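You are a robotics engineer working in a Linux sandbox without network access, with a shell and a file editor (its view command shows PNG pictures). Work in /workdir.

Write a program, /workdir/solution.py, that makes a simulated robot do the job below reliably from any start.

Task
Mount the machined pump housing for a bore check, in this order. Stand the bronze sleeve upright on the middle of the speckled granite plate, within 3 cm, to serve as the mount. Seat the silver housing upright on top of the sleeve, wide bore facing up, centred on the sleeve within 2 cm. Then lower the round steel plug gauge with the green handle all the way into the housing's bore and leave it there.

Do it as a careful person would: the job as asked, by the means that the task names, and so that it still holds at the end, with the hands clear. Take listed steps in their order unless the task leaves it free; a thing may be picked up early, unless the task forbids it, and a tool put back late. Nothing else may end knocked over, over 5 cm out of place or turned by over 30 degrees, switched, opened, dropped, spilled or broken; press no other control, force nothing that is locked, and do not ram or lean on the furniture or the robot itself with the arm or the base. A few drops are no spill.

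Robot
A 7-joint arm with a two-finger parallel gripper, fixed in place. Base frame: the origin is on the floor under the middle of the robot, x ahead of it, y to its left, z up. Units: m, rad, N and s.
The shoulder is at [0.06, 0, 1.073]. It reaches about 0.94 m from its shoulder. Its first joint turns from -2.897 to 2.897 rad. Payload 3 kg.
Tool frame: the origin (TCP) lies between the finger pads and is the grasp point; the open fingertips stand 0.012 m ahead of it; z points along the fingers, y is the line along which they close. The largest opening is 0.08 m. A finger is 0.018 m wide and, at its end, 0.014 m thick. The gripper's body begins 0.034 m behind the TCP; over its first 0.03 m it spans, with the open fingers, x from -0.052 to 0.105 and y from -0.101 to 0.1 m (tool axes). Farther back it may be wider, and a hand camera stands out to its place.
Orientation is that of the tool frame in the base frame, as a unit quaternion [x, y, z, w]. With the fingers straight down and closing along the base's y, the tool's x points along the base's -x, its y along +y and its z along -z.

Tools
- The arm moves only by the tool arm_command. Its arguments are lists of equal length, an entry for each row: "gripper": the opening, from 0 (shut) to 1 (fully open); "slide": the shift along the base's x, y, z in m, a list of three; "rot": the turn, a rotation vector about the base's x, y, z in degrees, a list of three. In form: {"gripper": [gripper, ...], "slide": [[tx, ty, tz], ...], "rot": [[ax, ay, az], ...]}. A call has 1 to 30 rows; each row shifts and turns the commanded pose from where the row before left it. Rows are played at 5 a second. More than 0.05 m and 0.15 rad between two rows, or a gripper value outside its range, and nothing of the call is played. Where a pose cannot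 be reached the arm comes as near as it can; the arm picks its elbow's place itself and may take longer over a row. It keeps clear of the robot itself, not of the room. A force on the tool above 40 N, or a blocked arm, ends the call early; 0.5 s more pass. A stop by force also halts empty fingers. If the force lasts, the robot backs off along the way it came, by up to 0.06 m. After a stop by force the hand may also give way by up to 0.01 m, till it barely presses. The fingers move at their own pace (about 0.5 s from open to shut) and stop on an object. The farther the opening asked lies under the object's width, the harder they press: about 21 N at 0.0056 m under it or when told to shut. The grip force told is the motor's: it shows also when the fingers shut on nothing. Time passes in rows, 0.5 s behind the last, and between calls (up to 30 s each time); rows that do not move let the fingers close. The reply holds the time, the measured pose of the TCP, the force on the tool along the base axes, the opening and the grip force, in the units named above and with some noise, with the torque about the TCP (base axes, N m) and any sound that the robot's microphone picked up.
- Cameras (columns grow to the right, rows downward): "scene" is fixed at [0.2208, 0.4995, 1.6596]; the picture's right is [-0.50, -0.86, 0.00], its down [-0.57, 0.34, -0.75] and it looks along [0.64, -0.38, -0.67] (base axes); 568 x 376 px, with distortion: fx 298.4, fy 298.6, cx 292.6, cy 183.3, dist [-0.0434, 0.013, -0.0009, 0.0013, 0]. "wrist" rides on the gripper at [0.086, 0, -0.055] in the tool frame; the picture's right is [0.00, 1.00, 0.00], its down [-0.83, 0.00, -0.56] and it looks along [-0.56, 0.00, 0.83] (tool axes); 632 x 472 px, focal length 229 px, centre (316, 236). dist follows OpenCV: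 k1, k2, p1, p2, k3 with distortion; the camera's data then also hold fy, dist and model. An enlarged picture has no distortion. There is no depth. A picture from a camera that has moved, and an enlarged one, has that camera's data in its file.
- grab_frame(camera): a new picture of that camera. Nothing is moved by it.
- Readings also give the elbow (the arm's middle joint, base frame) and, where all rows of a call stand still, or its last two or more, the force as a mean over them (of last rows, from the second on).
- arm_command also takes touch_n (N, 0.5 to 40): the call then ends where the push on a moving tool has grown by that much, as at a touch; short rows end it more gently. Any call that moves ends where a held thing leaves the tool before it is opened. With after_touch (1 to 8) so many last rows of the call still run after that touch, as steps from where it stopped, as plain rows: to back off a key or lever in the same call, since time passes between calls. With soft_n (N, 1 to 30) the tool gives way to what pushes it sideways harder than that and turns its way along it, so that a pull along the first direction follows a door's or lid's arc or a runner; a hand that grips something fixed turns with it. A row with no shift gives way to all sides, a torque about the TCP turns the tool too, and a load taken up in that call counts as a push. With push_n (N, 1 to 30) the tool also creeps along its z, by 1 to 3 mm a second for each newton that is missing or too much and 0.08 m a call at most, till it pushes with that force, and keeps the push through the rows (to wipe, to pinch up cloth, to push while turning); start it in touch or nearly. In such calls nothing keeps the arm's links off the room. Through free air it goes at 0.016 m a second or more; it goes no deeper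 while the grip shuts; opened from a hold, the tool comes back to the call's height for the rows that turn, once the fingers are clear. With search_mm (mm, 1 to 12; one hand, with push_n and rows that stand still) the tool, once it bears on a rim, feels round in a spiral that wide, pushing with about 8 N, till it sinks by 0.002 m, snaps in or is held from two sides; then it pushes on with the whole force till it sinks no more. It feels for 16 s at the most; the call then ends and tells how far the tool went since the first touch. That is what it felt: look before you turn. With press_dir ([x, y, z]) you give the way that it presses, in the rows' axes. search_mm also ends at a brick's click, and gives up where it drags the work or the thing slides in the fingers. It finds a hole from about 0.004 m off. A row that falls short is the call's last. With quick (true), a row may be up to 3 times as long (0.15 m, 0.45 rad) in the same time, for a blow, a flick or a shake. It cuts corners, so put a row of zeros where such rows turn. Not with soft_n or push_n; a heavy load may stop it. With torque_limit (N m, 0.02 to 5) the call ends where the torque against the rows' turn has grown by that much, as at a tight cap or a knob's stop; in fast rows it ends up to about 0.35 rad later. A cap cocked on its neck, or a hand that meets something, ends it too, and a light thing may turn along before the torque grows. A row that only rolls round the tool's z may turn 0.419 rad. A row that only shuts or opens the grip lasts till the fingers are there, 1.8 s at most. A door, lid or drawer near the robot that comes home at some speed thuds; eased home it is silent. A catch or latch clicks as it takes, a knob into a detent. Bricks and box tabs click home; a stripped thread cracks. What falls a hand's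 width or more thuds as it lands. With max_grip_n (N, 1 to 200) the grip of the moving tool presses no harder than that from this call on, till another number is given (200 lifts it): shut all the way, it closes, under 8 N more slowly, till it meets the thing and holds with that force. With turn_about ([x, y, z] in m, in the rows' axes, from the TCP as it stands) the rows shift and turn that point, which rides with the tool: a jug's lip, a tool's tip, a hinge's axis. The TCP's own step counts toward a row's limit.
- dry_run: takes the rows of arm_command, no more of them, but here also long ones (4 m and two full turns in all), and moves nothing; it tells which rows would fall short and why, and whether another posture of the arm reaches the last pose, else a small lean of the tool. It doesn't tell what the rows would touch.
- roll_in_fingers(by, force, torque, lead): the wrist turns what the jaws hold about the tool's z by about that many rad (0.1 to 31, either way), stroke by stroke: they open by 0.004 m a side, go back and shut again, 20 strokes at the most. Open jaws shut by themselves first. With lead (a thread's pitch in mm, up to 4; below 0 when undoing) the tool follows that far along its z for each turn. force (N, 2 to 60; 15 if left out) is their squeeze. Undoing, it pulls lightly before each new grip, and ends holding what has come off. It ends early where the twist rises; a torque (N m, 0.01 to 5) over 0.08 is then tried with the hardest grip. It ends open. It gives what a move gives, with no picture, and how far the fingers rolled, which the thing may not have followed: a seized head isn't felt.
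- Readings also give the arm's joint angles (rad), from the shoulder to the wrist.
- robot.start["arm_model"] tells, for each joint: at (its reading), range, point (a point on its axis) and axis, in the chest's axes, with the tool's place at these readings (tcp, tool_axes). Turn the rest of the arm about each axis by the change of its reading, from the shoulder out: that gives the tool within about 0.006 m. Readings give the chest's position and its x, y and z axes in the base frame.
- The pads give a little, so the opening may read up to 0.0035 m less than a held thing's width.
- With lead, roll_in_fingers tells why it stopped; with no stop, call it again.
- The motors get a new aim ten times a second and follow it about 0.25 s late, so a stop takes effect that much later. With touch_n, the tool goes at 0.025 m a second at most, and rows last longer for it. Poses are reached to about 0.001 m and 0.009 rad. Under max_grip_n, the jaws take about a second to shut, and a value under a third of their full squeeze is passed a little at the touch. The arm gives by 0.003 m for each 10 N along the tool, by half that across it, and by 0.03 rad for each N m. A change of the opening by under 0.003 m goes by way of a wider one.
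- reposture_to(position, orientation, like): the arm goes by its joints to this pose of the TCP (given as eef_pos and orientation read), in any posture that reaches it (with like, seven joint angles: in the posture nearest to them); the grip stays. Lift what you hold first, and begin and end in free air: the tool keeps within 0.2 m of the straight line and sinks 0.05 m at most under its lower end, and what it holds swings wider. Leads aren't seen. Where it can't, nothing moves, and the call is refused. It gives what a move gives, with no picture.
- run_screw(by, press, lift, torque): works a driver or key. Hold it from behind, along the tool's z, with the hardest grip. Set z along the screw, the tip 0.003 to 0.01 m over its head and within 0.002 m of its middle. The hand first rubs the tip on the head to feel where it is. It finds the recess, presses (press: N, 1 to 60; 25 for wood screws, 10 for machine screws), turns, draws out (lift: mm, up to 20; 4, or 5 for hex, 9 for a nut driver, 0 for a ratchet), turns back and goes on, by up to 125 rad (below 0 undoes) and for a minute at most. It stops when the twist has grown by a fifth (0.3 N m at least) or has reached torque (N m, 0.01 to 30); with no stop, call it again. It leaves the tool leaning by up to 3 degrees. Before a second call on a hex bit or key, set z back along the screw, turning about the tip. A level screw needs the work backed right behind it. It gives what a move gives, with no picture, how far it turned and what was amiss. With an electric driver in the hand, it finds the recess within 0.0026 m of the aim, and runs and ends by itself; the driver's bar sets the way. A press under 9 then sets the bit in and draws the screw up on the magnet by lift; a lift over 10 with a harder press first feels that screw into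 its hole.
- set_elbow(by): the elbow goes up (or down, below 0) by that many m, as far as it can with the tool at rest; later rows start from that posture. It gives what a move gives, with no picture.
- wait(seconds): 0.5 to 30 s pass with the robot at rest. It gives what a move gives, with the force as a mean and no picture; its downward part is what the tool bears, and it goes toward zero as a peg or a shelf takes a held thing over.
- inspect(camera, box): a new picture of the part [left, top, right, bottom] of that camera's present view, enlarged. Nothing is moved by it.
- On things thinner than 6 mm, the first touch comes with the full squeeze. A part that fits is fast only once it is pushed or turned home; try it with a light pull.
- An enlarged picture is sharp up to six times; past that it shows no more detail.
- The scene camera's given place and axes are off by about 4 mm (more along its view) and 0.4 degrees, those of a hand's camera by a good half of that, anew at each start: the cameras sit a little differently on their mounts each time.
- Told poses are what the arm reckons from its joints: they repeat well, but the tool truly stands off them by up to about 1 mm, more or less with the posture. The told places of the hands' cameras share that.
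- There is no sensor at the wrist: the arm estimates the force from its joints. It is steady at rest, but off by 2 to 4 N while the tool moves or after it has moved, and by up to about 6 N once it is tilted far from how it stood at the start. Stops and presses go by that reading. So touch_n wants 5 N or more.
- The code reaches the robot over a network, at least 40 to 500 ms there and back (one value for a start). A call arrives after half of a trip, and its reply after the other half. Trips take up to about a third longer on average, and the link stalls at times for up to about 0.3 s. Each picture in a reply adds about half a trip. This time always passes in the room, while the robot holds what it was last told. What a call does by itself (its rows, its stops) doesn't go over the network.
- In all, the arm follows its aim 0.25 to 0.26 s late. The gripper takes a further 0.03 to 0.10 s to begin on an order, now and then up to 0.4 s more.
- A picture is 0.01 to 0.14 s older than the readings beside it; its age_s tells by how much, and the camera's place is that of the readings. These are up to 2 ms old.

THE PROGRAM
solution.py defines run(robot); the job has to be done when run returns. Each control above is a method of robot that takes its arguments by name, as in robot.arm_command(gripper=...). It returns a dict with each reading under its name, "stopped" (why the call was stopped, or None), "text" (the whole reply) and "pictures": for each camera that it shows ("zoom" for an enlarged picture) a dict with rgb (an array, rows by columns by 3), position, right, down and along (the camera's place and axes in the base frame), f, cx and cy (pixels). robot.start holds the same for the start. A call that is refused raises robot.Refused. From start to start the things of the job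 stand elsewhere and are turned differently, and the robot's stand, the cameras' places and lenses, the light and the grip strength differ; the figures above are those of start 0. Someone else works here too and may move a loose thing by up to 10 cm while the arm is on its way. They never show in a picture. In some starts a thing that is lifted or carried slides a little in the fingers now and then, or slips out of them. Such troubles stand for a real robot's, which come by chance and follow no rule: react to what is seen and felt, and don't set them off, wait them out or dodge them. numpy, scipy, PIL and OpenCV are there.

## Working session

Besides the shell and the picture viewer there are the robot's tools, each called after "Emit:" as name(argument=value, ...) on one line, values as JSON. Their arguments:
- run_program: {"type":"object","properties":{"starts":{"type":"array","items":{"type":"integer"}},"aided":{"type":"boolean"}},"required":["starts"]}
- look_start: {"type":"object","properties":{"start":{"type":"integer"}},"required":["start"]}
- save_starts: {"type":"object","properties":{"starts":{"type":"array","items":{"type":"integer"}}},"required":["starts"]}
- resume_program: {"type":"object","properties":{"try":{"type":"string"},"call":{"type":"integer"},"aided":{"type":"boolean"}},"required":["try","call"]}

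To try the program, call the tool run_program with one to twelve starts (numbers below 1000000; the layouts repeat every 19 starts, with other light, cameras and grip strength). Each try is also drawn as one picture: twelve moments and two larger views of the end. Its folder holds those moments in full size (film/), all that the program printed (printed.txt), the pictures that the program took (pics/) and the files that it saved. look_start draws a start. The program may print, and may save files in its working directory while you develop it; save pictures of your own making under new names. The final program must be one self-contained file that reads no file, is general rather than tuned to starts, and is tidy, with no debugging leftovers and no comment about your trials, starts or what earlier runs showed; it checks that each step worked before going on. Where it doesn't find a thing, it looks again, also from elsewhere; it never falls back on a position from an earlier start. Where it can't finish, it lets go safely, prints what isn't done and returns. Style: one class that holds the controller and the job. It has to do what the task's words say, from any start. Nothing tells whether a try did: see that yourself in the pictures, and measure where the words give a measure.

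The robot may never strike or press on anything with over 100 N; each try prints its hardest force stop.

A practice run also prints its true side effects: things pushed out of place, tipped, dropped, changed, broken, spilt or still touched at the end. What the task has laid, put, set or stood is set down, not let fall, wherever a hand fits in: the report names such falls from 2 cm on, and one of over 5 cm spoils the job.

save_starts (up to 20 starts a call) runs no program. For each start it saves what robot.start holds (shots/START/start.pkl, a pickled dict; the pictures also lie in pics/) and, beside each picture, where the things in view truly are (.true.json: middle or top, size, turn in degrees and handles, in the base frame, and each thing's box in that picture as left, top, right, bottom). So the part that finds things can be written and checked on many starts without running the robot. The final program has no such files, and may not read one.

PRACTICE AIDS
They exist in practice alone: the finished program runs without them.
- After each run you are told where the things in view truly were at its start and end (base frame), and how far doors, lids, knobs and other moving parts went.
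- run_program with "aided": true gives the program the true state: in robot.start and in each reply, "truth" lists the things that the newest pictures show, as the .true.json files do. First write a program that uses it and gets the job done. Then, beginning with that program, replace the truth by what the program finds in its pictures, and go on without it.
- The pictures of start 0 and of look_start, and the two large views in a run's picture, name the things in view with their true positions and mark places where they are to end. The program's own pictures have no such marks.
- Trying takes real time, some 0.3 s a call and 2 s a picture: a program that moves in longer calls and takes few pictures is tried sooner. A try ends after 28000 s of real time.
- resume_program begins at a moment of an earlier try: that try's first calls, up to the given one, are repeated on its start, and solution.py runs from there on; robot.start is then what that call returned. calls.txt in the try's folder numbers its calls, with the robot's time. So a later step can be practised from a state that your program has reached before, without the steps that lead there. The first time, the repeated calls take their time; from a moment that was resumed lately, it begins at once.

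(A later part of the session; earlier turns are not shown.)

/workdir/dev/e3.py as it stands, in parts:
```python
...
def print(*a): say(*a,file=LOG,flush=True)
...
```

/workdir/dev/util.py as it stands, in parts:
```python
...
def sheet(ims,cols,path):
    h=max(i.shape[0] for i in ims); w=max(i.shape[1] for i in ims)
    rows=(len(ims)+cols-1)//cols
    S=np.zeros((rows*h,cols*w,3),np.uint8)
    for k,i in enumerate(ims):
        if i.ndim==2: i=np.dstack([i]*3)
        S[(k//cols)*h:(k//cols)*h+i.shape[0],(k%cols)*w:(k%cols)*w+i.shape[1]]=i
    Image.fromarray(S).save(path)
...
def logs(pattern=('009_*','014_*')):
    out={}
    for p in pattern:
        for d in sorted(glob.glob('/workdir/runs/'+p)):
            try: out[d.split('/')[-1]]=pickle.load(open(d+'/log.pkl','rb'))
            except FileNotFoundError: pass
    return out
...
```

View /tmp/a.png

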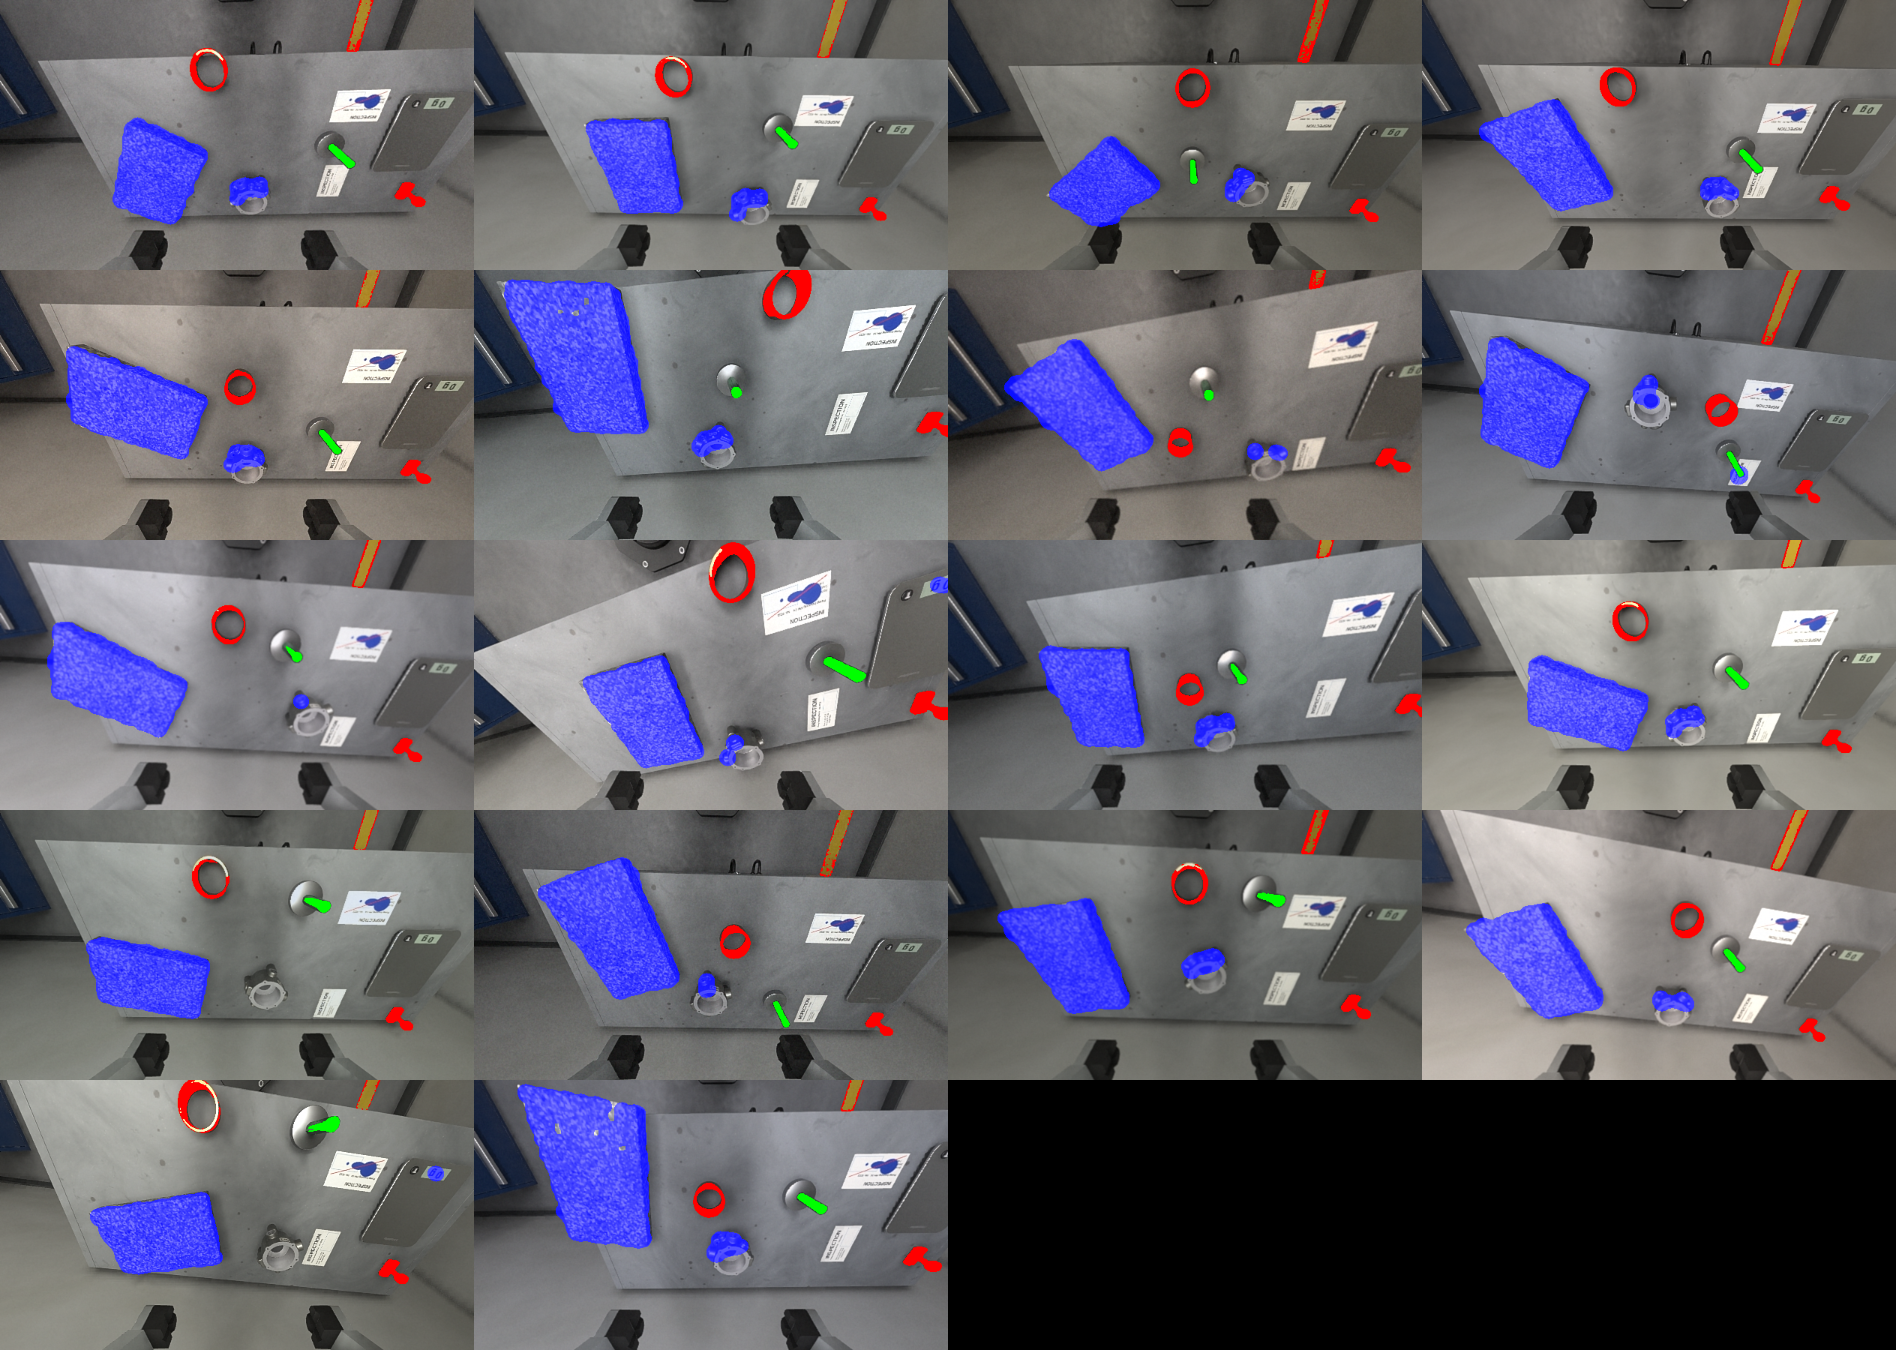

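```bash
cd /workdir && ls -la . dev runs | head -100 && cat dev/vision.py && cat dev/util.py
```

```text
.:
total 32
drwxr-xr-x  7 agent agent 4096 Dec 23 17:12 .
drwxr-xr-x 22 root  root  4096 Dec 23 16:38 ..
drwxr-xr-x  2 agent agent 4096 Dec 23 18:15 dev
drwxr-xr-x  2 agent agent 4096 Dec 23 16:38 pics
drwxr-xr-x 32 agent agent 4096 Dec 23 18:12 runs
drwxr-xr-x 21 agent agent 4096 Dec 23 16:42 shots
-rw-r--r--  1 agent agent 2862 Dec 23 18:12 solution.py
drwxr-xr-x  3 agent agent 4096 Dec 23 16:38 start0

dev:
total 44
drwxr-xr-x 2 agent agent 4096 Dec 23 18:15 .
drwxr-xr-x 7 agent agent 4096 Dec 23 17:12 ..
-rw-r--r-- 1 agent agent 2696 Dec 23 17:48 base.py
-rw-r--r-- 1 agent agent 2454 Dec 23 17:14 e1.py
-rw-r--r-- 1 agent agent  166 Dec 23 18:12 e2.py
-rw-r--r-- 1 agent agent 7166 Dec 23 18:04 e3.py
-rw-r--r-- 1 agent agent 2151 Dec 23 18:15 util.py
-rw-r--r-- 1 agent agent 8759 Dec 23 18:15 vision.py

runs:
total 128
drwxr-xr-x 32 agent agent 4096 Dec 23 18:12 .
drwxr-xr-x  7 agent agent 4096 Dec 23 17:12 ..
drwxr-xr-x  4 agent agent 4096 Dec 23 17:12 002_start12
drwxr-xr-x  4 agent agent 4096 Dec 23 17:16 003_start12
drwxr-xr-x  4 agent agent 4096 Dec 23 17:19 004_start12
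drwxr-xr-x  4 agent agent 4096 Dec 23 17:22 005_start12
drwxr-xr-x  4 agent agent 4096 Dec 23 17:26 006_start12
drwxr-xr-x  4 agent agent 4096 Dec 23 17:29 007_start13
drwxr-xr-x  4 agent agent 4096 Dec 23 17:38 008_start12
drwxr-xr-x  4 agent agent 4096 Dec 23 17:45 009_start0
drwxr-xr-x  4 agent agent 4096 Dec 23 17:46 009_start1
drwxr-xr-x  4 agent agent 4096 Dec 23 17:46 009_start11
drwxr-xr-x  4 agent agent 4096 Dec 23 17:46 009_start14
drwxr-xr-x  4 agent agent 4096 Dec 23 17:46 009_start2
drwxr-xr-x  4 agent agent 4096 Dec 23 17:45 009_start3
drwxr-xr-x  4 agent agent 4096 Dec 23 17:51 010_start3
drwxr-xr-x  4 agent agent 4096 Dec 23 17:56 011_start14
drwxr-xr-x  4 agent agent 4096 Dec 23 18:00 012_start3
drwxr-xr-x  4 agent agent 4096 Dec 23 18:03 013_start14
drwxr-xr-x  4 agent agent 4096 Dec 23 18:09 014_start10
drwxr-xr-x  4 agent agent 4096 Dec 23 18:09 014_start13
drwxr-xr-x  4 agent agent 4096 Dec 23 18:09 014_start15
drwxr-xr-x  4 agent agent 4096 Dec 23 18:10 014_start16
drwxr-xr-x  4 agent agent 4096 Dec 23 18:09 014_start17
drwxr-xr-x  4 agent agent 4096 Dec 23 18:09 014_start18
drwxr-xr-x  4 agent agent 4096 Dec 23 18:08 014_start4
drwxr-xr-x  4 agent agent 4096 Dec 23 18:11 014_start5
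drwxr-xr-x  4 agent agent 4096 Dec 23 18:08 014_start6
drwxr-xr-x  4 agent agent 4096 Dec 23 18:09 014_start7
drwxr-xr-x  4 agent agent 4096 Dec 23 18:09 014_start8
drwxr-xr-x  4 agent agent 4096 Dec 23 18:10 014_start9
drwxr-xr-x  4 agent agent 4096 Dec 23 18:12 015_start16
from types import SimpleNamespace

import cv2
import numpy as np
from scipy import ndimage
from scipy.optimize import least_squares
from scipy.spatial.transform import Rotation

UP = np.array([0.0, 0.0, 1.0])
SHOULDER = np.array([0.06, 0.0, 1.073])
BENCH = 0.9
PLATE_SIZE = np.array([0.2, 0.3, 0.05])
PLATE_TOP = BENCH + PLATE_SIZE[2]
SLEEVE_RADIUS, SLEEVE_INNER, SLEEVE_HEIGHT = 0.037, 0.0325, 0.054
BORE_RADIUS, RIM_RADIUS, HOUSING_HEIGHT, BORE_DEPTH = 0.037, 0.047, 0.088, 0.052
BOLT_RADIUS, BOLT_ANGLES = 0.045, np.radians([35, 125, 210, 298, 330])
DISC_RADIUS, DISC_HEIGHT, HANDLE_RADIUS, GAUGE_HEIGHT = 0.0368, 0.024, 0.011, 0.125


def heading(angle):
    """Level unit vector(s) at the given angle(s) about the vertical."""
    return np.stack([np.cos(angle), np.sin(angle), np.zeros_like(angle, float)], -1)


def at_height(point, z):
    return np.array([point[0], point[1], z])


def bearing(point):
    return np.arctan2(point[1] - SHOULDER[1], point[0] - SHOULDER[0])


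def apart(a, b):
    return np.hypot(a[0] - b[0], a[1] - b[1])


def circle(radius, z, count=36, phase=0.0):
    return radius * heading(phase + np.arange(count) * 2 * np.pi / count) + z * UP


def project(view, points):
    """Pixels of base-frame points; those behind the camera land far outside the picture."""
    offset = np.asarray(points) - view["position"]
    depth = np.maximum(offset @ view["along"], 1e-4)
    x, y = offset @ view["right"] / depth, offset @ view["down"] / depth
    if view.get("dist") is not None:
        k1, k2, p1, p2, k3 = view["dist"]
        r2 = np.minimum(x * x + y * y, 4.0)
        gain = 1 + r2 * (k1 + r2 * (k2 + r2 * k3))
        x, y = (x * gain + 2 * p1 * x * y + p2 * (r2 + 2 * x * x),
                y * gain + 2 * p2 * x * y + p1 * (r2 + 2 * y * y))
    return np.stack([view["cx"] - 0.5 + view["f"] * x,
                     view["cy"] - 0.5 + view.get("fy", view["f"]) * y], -1)


def unproject(view, pixels, z):
    """Where the rays through the pixels meet the level plane at height z (distortion ignored)."""
    xy = (np.asarray(pixels) + 0.5 - [view["cx"], view["cy"]]) / view["f"]
    ray = xy @ np.array([view["right"], view["down"]]) + view["along"]
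    return view["position"] + ray * (z - view["position"][2]) / np.minimum(ray[..., 2:], -1e-3)


def sample(view, image, points):
    """Values of an image of this view at a 2-D array of base-frame points."""
    uv = np.clip(project(view, points), -1e4, 1e4).astype(np.float32)
    return cv2.remap(image, uv[..., 0], uv[..., 1], cv2.INTER_LINEAR, borderMode=cv2.BORDER_REPLICATE)


def level_grid(centre, half, step):
    ticks = np.arange(-round(half / step), round(half / step) + 1) * step
    x, y = np.meshgrid(ticks, ticks)
    return np.dstack([x, y, 0 * x]) + centre


def colours(view):
    """The picture with its colour cast and exposure taken out, so that the bench's grey is 1."""
    return (view["rgb"].astype(np.float32) + 8) / view["grey"]


def bronze_mask(view):
    red, green, blue = cv2.split(cv2.GaussianBlur(colours(view), (0, 0), 0.7))
    return (red > 1.3 * blue) & (red - green > 0.25 * (red - blue)) & (green > 0.95 * blue)


def green_mask(view):
    red, green, blue = cv2.split(cv2.GaussianBlur(colours(view), (0, 0), 0.7))
    return (green > 1.35 * red) & (green > 1.12 * blue)


def speckle_mask(view):
    shade = np.log(colours(view).mean(2))
    detail = cv2.GaussianBlur(shade, (0, 0), 0.8) - cv2.GaussianBlur(shade, (0, 0), 3)
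    xx, xy, yy = (cv2.GaussianBlur(a * b, (0, 0), 3) for a, b in
                  (lambda gx, gy: ((gx, gx), (gx, gy), (gy, gy)))(*np.gradient(detail)))
    weaker = (xx + yy) / 2 - np.hypot((xx - yy) / 2, xy)
    level = np.sqrt(np.maximum(weaker, 0))
    mask = (level > 0.45 * np.percentile(level, 98.5)).astype(np.uint8)
    disc = cv2.getStructuringElement(cv2.MORPH_ELLIPSE, (21, 21))
    mask = cv2.morphologyEx(mask, cv2.MORPH_CLOSE, np.ones((5, 5), np.uint8))
    return cv2.morphologyEx(mask, cv2.MORPH_OPEN, disc) > 0


def outlines(mask, least_area, bridge=1):
    """Outer contours of a mask's largest patches."""
    kernel = np.ones((bridge, bridge), np.uint8)
    mask = cv2.morphologyEx(mask.astype(np.uint8), cv2.MORPH_CLOSE, kernel)
    found, _ = cv2.findContours(mask, cv2.RETR_EXTERNAL, cv2.CHAIN_APPROX_NONE)
    found = sorted(found, key=lambda c: -cv2.contourArea(cv2.convexHull(c)))[:5]
    return [c[:, 0] for c in found if cv2.contourArea(cv2.convexHull(c)) > least_area]


def fit_outline(view, outline, shape, guesses):
    """Fit the silhouette of a convex body, shape(params) -> corners, to a contour.

    Returns the best parameters and the overlap (0 to 1) of silhouette and patch.
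    """
    rows, columns = view["rgb"].shape[:2]
    inner = outline[((outline > 1) & (outline < [columns - 2, rows - 2])).all(1)]
    if len(inner) < 12:
        return np.array(guesses[0]), 0.0
    inner = inner[::1 + len(inner) // 150]

    def silhouette(params):
        pixels = np.clip(project(view, shape(params)), -1e4, 1e4)
        return pixels[cv2.convexHull(pixels.astype(np.float32), returnPoints=False)[:, 0]]

    def gaps(params):
        corners = silhouette(params)
        normals = (np.roll(corners, -1, 0) - corners) @ [[0, -1], [1, 0]]
        normals /= np.linalg.norm(normals, axis=1, keepdims=True) + 1e-9
        return (inner @ normals.T - (corners * normals).sum(1)).max(1) + 0.5

    slack = 0.5 + 0.002 * len(outline)
    best = min((least_squares(gaps, guess, loss="soft_l1", f_scale=slack, x_scale="jac", max_nfev=25)
                for guess in guesses), key=lambda fit: fit.cost)
    params = least_squares(gaps, best.x, loss="cauchy", f_scale=slack, x_scale="jac", max_nfev=25).x
    body, patch = np.zeros((2, rows, columns), np.uint8)
    cv2.fillConvexPoly(body, silhouette(params).round().astype(np.int32), 1)
    cv2.fillConvexPoly(patch, cv2.convexHull(outline), 1)
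    return params, (body & patch).sum() / max((body | patch).sum(), 1)


def ring_scores(view, centre, half, radii, step=0.002):
    """For each point of a level grid, how well edges follow circles of these radii round it."""
    grid = level_grid(centre, half + max(radii), step)
    shade = cv2.GaussianBlur(sample(view, np.log(colours(view).mean(2)), grid), (0, 0), 0.7)
    gy, gx = np.gradient(shade)
    power = gx * gx + gy * gy + 0.012 ** 2
    along, across = (gx * gx - gy * gy) / power, 2 * gx * gy / power
    x, y, _ = level_grid(0, max(radii) + 2 * step, step).T
    angle, scores = np.arctan2(x, y), []
    for radius in radii:
        band = np.exp(-((np.hypot(x, y) - radius) / step) ** 2)
        band /= band.sum()
        scores.append(cv2.filter2D(along, -1, band * np.cos(2 * angle))
                      + cv2.filter2D(across, -1, band * np.sin(2 * angle)))
    return grid, np.min(scores, 0)


def fit_rings(view, centre, radii, free_height=False):
    """Refine the centre of level concentric circles; also gives the share of them found on edges."""
    shade = cv2.GaussianBlur(np.log(colours(view)), (0, 0), 0.8)
    centre = np.array(centre, float)
    spokes = np.tile(circle(1, 0, 120), (len(radii), 1))
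    radius = np.repeat(radii, 120)
    for window in (0.004, 0.002, 0.0012):
        steps = np.linspace(-window, window, 33)
        points = centre + (radius[:, None] + steps)[..., None] * spokes[:, None]
        slope = np.linalg.norm(np.gradient(sample(view, shade, points), steps, axis=1), axis=2)
        peak = slope.argmax(1)
        sharp = (peak > 0) & (peak < 32) & (slope.max(1) > 25)
        if sharp.sum() < 20:
            return centre, 0.0
        pixels = project(view, points[np.arange(len(peak)), peak])[sharp]

        def gaps(params):
            z = params[2] if free_height else centre[2]
            return np.linalg.norm(unproject(view, pixels, z)[:, :2] - params[:2], axis=1) - radius[sharp]

        fit = least_squares(gaps, centre[:3 if free_height else 2], loss="cauchy", f_scale=window / 6,
                            x_scale=0.001)
        centre[:len(fit.x)] = fit.x
    return centre, (np.abs(fit.fun) < 0.0005).sum() / len(radius)


def bolt_pattern(view, centre):
    """The housing's turn from its bolt holes, and how clearly they stand out."""
    angles = np.radians(np.arange(360))
    radii = BOLT_RADIUS + np.linspace(-0.001, 0.001, 5)
    shade = sample(view, np.log(colours(view).mean(2)), centre + radii[:, None, None] * heading(angles))
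    shade = ndimage.uniform_filter1d(shade.mean(0), 3, mode="wrap")
    dark = np.clip(ndimage.median_filter(shade, 15, mode="wrap") - shade, 0, 0.25) / 0.25
    match = np.mean([np.roll(dark, -round(np.degrees(a))) for a in BOLT_ANGLES], 0)
    match = ndimage.uniform_filter1d(match, 3, mode="wrap")
    return angles[match.argmax()], match.max()
import numpy as np, json, cv2, glob
from PIL import Image
def load(path):
    c=json.load(open(path.replace('.png','.json')))
    c={k:(np.array(v) if isinstance(v,list) else v) for k,v in c.items()}
    c['rgb']=np.array(Image.open(path).convert('RGB'))
    return c
def project(c,P):
    d=np.asarray(P,float)-c['position']
    z=d@c['along']; x=d@c['right']/z; y=d@c['down']/z
    if c.get('dist') is not None:
        k1,k2,p1,p2,k3=c['dist']; r2=x*x+y*y; s=1+k1*r2+k2*r2*r2+k3*r2**3
        x,y=x*s+2*p1*x*y+p2*(r2+2*x*x), y*s+p1*(r2+2*y*y)+2*p2*x*y
    return np.stack([c['cx']+c['f']*x,c['cy']+c.get('fy',c['f'])*y],-1)
def rect(c,ctr,z,half,res):
    a=np.arange(-half,half,res)
    X,Y=np.meshgrid(ctr[0]+a,ctr[1]-a)
    uv=project(c,np.stack([X,Y,np.full_like(X,z)],-1)).astype(np.float32)
    return cv2.remap(c['rgb'],uv[...,0],uv[...,1],cv2.INTER_LINEAR)
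def sheet(ims,cols,path):
    h=max(i.shape[0] for i in ims); w=max(i.shape[1] for i in ims)
    rows=(len(ims)+cols-1)//cols
    S=np.zeros((rows*h,cols*w,3),np.uint8)
    for k,i in enumerate(ims):
        if i.ndim==2: i=np.dstack([i]*3)
        S[(k//cols)*h:(k//cols)*h+i.shape[0],(k%cols)*w:(k%cols)*w+i.shape[1]]=i
    Image.fromarray(S).save(path)
import pickle
def logs(pattern=('009_*','014_*')):
    out={}
    for p in pattern:
        for d in sorted(glob.glob('/workdir/runs/'+p)):
            try: out[d.split('/')[-1]]=pickle.load(open(d+'/log.pkl','rb'))
            except FileNotFoundError: pass
    return out
def prep(e):
    w=dict(e['wrist']); g=np.median(w['rgb'][:300].reshape(-1,3),0).astype(np.float32)+8
    w['grey']=g; z=None
    if e.get('zoom') is not None: z=dict(e['zoom']); z['grey']=g
    return w,z
def tc(e,n): return np.array(e['truth'][n]['centre'])
def tbore(e):
    h=e['truth']['machined pump housing']; y=np.radians(h['yaw']+110)
    b=e['truth'].get("No 2 housing's bore")
    p=np.array(h['centre'])+.0028*np.array([np.cos(y),np.sin(y),0])
    if b and np.hypot(*(np.array(b['top'])-p)[:2])<.002: p=(p+np.array(b['top']))/2
    return np.array([p[0],p[1],h['foot_top_z'][1]])
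np.set_printoptions(suppress=True,precision=2,linewidth=220)
```

```bash
cd /workdir && cat dev/base.py && cat dev/e3.py && nproc && free -g
```

```text
import numpy as np, pickle, time
from scipy.spatial.transform import Rotation as Rot
np.set_printoptions(suppress=True, precision=4, linewidth=200)
Z=np.array([0,0,1.])
def frame(az, tilt, flip=False):
    R = Rot.from_euler('z', az) * Rot.from_euler('y', -tilt) * Rot.from_quat([0,1,0,0])
    if flip: R = R * Rot.from_euler('z', np.pi)
    return R
def azi(P): return np.arctan2(P[1], P[0]-.06)
def ex(a): return np.array([np.cos(a), np.sin(a), 0])
def ey(a): return np.array([-np.sin(a), np.cos(a), 0])
def at(P,z): return np.array([P[0],P[1],z])
class C:
    def __init__(s, robot):
        s.r = robot; s.last = robot.start; s.g = 1.0; s.n=0
        s.p,s.R=s.pose(); s.T={}
        s.upd(robot.start)
    def upd(s,r):
        for t in r.get('truth',[]): s.T[t['name']]=t
    def pose(s):
        return np.array(s.last['eef_pos']), Rot.from_quat(s.last['orientation'])
    def rep(s,tag):
        p1,R1=s.pose(); l=s.last
        print(tag,'p',p1,'e',np.round((p1-s.p)*1000,1),np.round((R1*s.R.inv()).as_rotvec()*1000),'F',l['ft_force'],'M',l['moment'],l['opening'],(l['stopped'] or '')[:50])
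    def move(s, p, R=None, step=0.04, tag='move', hold=0, **kw):
        R = s.R if R is None else R
        d = np.array(p) - s.p; w = (R * s.R.inv()).as_rotvec()
        n = int(max(1, np.ceil(np.linalg.norm(d)/step), np.ceil(np.linalg.norm(w)/0.13)))
        rows=[(d/n,np.degrees(w/n))]*n+[(d*0,w*0)]*hold
        s.p=np.array(p); s.R=R
        while rows:
            b,rows=rows[:30],rows[30:]
            s.last = s.r.arm_command(gripper=[s.g]*len(b), slide=[list(x[0]) for x in b], rot=[list(x[1]) for x in b], **kw)
            if s.last['stopped']: break
        s.rep(tag)
        if s.last['stopped']: s.p,s.R=s.pose()
    def grip(s,w,n=3,**kw):
        s.g=min(1,w/0.08)
        s.last=s.r.arm_command(gripper=[s.g]*n, slide=[[0,0,0]]*n, rot=[[0,0,0]]*n, **kw); s.rep('grip')
    def look(s,names=()):
        r=s.r.grab_frame(camera='wrist'); s.upd(r)
        for n in names:
            for k,t in s.T.items():
                if n in k: print('    truth',k,t.get('centre',t.get('top')),'yaw',t.get('yaw'),'tilt',t.get('tilt'),t.get('foot_top_z'))
        return r['pictures']['wrist']
    def zoom(s, P, half, names=(), cam='wrist'):
        c = s.look(names) if cam=='wrist' else s.r.start['pictures']['scene']
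        d = np.array(P) - c['position']; z = d @ c['along']
        u = c['cx'] + c['f'] * (d @ c['right'])/z; v = c['cy'] + c['f'] * (d @ c['down'])/z
        h = c['f']*half/z; H,W=c['rgb'].shape[:2]
        box = [int(max(0,u-h)), int(max(0,v-h)), int(min(W,u+h)), int(min(H,v+h))]
        r = s.r.inspect(camera=cam, box=box)
        return r['pictures']['zoom']
import json
S0=np.array([.06,0,1.073])
def stretch(p,R):
    z=R.apply([0,0,1]); F=np.array(p)-.207*z-S0; a=F@z
    return np.hypot(a,np.linalg.norm(F-a*z)-.088)
def lean(pts,az,least=0):
    for d in range(least,50):
        if all(stretch(p,frame(az,np.radians(d)))<.70 for p in pts): break
    return np.radians(d)
import builtins
say=builtins.print
LOG=open('log.txt','w')
def print(*a): say(*a,file=LOG,flush=True)
def run(robot):
    c = C(robot); T=c.T; log=[]
    def snap(tag,P=None,half=.08,names=()):
        r=robot.grab_frame(camera='wrist'); c.upd(r); w=r['pictures']['wrist']; z=None
        if P is not None:
            d = np.array(P) - w['position']; zz = d @ w['along']
            u = w['cx'] + w['f'] * (d @ w['right'])/zz; v = w['cy'] + w['f'] * (d @ w['down'])/zz
            h = w['f']*half/zz
            box = [int(np.clip(u-h,0,620)), int(np.clip(v-h,0,460)), int(np.clip(u+h,12,632)), int(np.clip(v+h,12,472))]
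            z=robot.inspect(camera='wrist', box=box)['pictures']['zoom']
        log.append(dict(tag=tag,wrist=w,zoom=z,truth=dict(T),p=c.pose()[0],q=c.pose()[1].as_quat(),opening=c.last['opening']))
        pickle.dump(log,open('log.pkl','wb'))
        for n in names:
            for k,t in T.items():
                if n in k: print('    ',tag,k,t.get('centre',t.get('top')),'yaw',t.get('yaw'),'tilt',t.get('tilt'),t.get('foot_top_z'))
    def ctr(n): return np.array(T[n]['centre'])
    def bore():
        h=T['machined pump housing']; y=np.radians(h['yaw']+110)
        return np.array(T["No 2 housing's bore"]['top']) if "No 2 housing's bore" in T else np.array(h['centre'])+.0028*ex(y)
    def hover(P,top,az,tag,names):
        for back in (0,.02,.04,.06,.08):
            p=at(P,top+.11)-back*ex(azi(P)); th=lean([p],az)
            if th<.3: break
        c.move(p,frame(az,th),step=.05); snap(tag,at(P,top),.075,names)
    def held():
        return c.last['opening']>.002
    a=azi(c.p); c.move(S0*[1,1,0]+ex(a)*.48+Z*1.31,frame(a,0),step=.05); snap('survey0')
    a=np.mean([azi(ctr(n)) for n in ('bronze sleeve','plug gauge','granite surface plate','machined pump housing')])
    c.move(S0*[1,1,0]+ex(a)*.52+Z*1.31,frame(a,0),step=.05); snap('survey1')
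    pl=ctr('granite surface plate'); ap=azi(pl)
    for k in range(3):
        P=ctr('bronze sleeve'); a=azi(P); c.g=1
        if T['bronze sleeve']['tilt']>10: return
        if k==0: hover(P,.954,a+.7,'sleeve_a',['sleeve']); hover(P,.954,a-.7,'sleeve_b',['sleeve'])
        P=ctr('bronze sleeve'); hover(P,.954,a,'sleeve',['sleeve']); P=ctr('bronze sleeve')
        th=lean([at(pl,1.04)],ap); z0=T['bronze sleeve']['foot_top_z'][1]
        c.move(at(P,z0+.03),frame(a,th)); snap('sleeve_low',None,names=['sleeve'])
        if np.linalg.norm(ctr('bronze sleeve')-P)>.003: c.move(at(P,1.1)); continue
        c.move(at(P,z0-.02),touch_n=8); c.grip(0)
        c.move(at(P,1.09),step=.02); snap('sleeve_up',names=['sleeve'])
        if held(): c.move(at(pl,1.09)-.03*ex(ap),frame(ap,th),step=.03); snap('sleeve_over',names=['sleeve','plate'])
        if not held(): c.move(at(c.p,1.15)); snap('lost',names=['sleeve']); say('lost sleeve',c.p,T['bronze sleeve']['tilt']); continue
        pl=ctr('granite surface plate')
        c.move(at(pl,1.0)); c.move(at(pl,.97),step=.003,touch_n=5); c.grip(.08); c.move(at(pl,1.03),step=.02)
        hover(pl,1.004,ap,'sleeve_done',['sleeve']); break
    for k in range(3):
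        if T['machined pump housing']['tilt']>10: return
        P=bore(); c.g=.45; c.move(at(c.p,1.13)); hover(P,.988,azi(P),'housing',['hous'])
        if np.linalg.norm(bore()-P)>.01: P=bore(); hover(P,.988,azi(P),'housing',['hous'])
        P=bore(); a0=azi(P); S=ctr('bronze sleeve'); z0=T['machined pump housing']['foot_top_z'][1]
        best=None
        for ang in (45,55,135,145):
            d=np.radians(T['machined pump housing']['yaw']+ang); a=a0+(d-a0)%np.pi-np.pi/2
            side=np.sign(ex(d)@ey(a)); G=P+ex(d)*.0425; G2=S+side*ey(ap)*.0425
            th=max(lean([at(G,z0+.03),at(G,z0-.02)],a),lean([at(G2,1.105)],ap))
            cost=th+.2*abs(a-a0)
            if best is None or cost<best[0]: best=(cost,ang,a,side,G,th)
        _,ang,a,side,G,th=best; print('grip',ang,np.degrees(a-a0),side,np.degrees(th))
        c.move(at(G,z0+.03),frame(a,th)); snap('housing_low',names=['hous'])
        if np.linalg.norm(bore()-P)>.003: c.move(at(G,1.1)); continue
        c.move(at(G,z0-.019),touch_n=8); c.grip(0)
        c.move(at(G,1.02),step=.01,hold=2); snap('housing_lift',names=['hous'])
        if held(): c.move(at(G,1.12)-.04*ex(a0),step=.02,hold=2); snap('housing_up',names=['hous'])
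        G=S+side*ey(ap)*.0425
        if held(): c.move(at(G,1.13)-.06*ex(ap)+side*.06*ey(ap),frame(ap,th),step=.03,hold=2); snap('housing_near',names=['hous','sleeve'])
        S=ctr('bronze sleeve'); G=S+side*ey(ap)*.0425
        if held(): c.move(at(G,1.1),step=.02,hold=2); snap('housing_over',names=['hous','sleeve'])
        if not held(): c.move(at(c.p,1.15)); snap('lost',names=['hous']); say('lost housing',c.p,T['machined pump housing']['tilt']); continue
        c.move(at(G,1.06),step=.003,touch_n=12); snap('housing_down',names=['hous','sleeve'])
        c.grip(.036); c.move(at(G,1.13),step=.02); hover(S,1.092,ap,'housing_done',['hous','sleeve']); break
    B=bore()
    for k in range(3):
        if T['plug gauge']['tilt']>10: return
        P=ctr('plug gauge'); c.g=.7; c.move(at(c.p,1.2)); hover(P,1.025,azi(P),'gauge',['gauge'])
        if np.linalg.norm(ctr('plug gauge')-P)>.01: P=ctr('plug gauge'); hover(P,1.025,azi(P),'gauge',['gauge'])
        P=ctr('plug gauge'); a=azi(P); z0=T['plug gauge']['foot_top_z'][1]
        yaw=np.radians(T['plug gauge']['yaw']+22.5); a+= (yaw-a+np.pi/8)%(np.pi/4)-np.pi/8
        th=max(lean([at(B,1.215)],azi(B)),lean([at(P,1.06)],a))
        c.move(at(P,z0+.03),frame(a,th)); snap('gauge_low',names=['gauge'])
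        if np.linalg.norm(ctr('plug gauge')-P)>.003: c.move(at(P,1.15)); continue
        c.move(at(P,z0-.022),touch_n=8); c.grip(0)
        c.move(at(P,1.09),step=.02,hold=2); snap('gauge_up',names=['gauge'])
        u=(P-B)*[1,1,0]; u/=np.linalg.norm(u)
        if held(): c.move(at(B+u*.16,1.09),frame(azi(B),th),step=.03)
        if held(): c.move(at(B+u*.16,1.21),step=.03)
        if held(): c.move(at(B,1.21),step=.02,hold=2); snap('gauge_over',at(B,1.1),.07,names=['gauge','hous'])
        if not held(): c.move(at(c.p,1.2)); snap('lost',names=['gauge']); say('lost gauge',c.p,T['plug gauge']['tilt']); continue
        B=bore(); off=np.random.default_rng(int(abs(B[0])*1000)).normal(size=2)*.0015; print('off',off); B=B+[*off,0]
        c.move(at(B,1.21)); c.move(at(B,1.17),step=.003,touch_n=6); snap('gauge_rim',at(B,1.1),.07,names=['gauge','hous'])
        for j in range(5):
            c.move(c.p,hold=5,push_n=10,search_mm=5 if c.p[2]>1.191 else 2,press_dir=[0,0,-1]); c.p,c.R=c.pose()
            say('search',round(c.p[2],4),end=';')
            if c.p[2]<1.146: break
        snap('gauge_in',at(B,1.1),.07,names=['gauge','hous'])
        c.grip(.06); c.move(at(c.p,1.21),step=.02); hover(B,1.163,azi(B),'gauge_done',['gauge','hous','sleeve']); break
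2
               total        used        free      shared  buff/cache   available
Mem:               3           0           2           0           0           3
Swap:              0           0           0
```

```bash
cd /workdir && cat > /tmp/a.py <<'E'
import sys; sys.path.insert(0,'dev')
from util import *
L=logs()
l=L['014_start7']
print([e['tag'] for e in l])
ims=[]
for e in l:
    im=cv2.resize(e['wrist']['rgb'],(400,299)); cv2.putText(im,e['tag'],(5,20),0,.6,(255,0,0),2); ims.append(im)
sheet(ims,5,'/tmp/s.png')
print(l[1]['truth'])
E
python3 /tmp/a.py
```

```text
['survey0', 'survey1', 'sleeve_a', 'sleeve_b', 'sleeve', 'sleeve_low', 'sleeve_up', 'sleeve_over', 'sleeve_done', 'housing', 'housing_low', 'housing_lift', 'housing_up', 'housing_near', 'housing_over', 'housing_down', 'housing_done', 'gauge', 'gauge_low', 'gauge_up', 'gauge_over', 'gauge_rim', 'gauge_in', 'gauge_done']
{'bronze sleeve': {'name': 'bronze sleeve', 'centre': [0.324, 0.468, 0.927], 'size': [0.074, 0.074, 0.054], 'yaw': -172.0, 'tilt': 0, 'foot_top_z': [0.9, 0.954]}, 'granite surface plate': {'name': 'granite surface plate', 'centre': [0.716, 0.346, 0.925], 'size': [0.2, 0.3, 0.05], 'yaw': -22.0, 'tilt': 0, 'foot_top_z': [0.9, 0.95]}, 'machined pump housing': {'name': 'machined pump housing', 'centre': [0.495, 0.657, 0.944], 'size': [0.127, 0.127, 0.088], 'yaw': -165.0, 'tilt': 0, 'foot_top_z': [0.9, 0.988]}, 'plug gauge': {'name': 'plug gauge', 'centre': [0.28, 0.603, 0.962], 'size': [0.074, 0.074, 0.125], 'yaw': 33.0, 'tilt': 0, 'foot_top_z': [0.9, 1.025]}, "No 2 housing's bore": {'name': "No 2 housing's bore", 'top': [0.496, 0.655, 0.934], 'size': [0.074, 0.074], 'yaw': -141.0}, 'blotted card': {'name': 'blotted card', 'centre': [0.141, 0.636, 0.9], 'corners': [[0.159, 0.565, 0.9], [0.213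, 0.618, 0.9], [0.123, 0.708, 0.9], [0.07, 0.654, 0.9]], 'top_z': 0.901, 'own_corners': [[0.07, 0.654, 0.9], [0.159, 0.565, 0.9], [0.213, 0.618, 0.9], [0.123, 0.708, 0.9]], 'lies_open': 1.0}}
```

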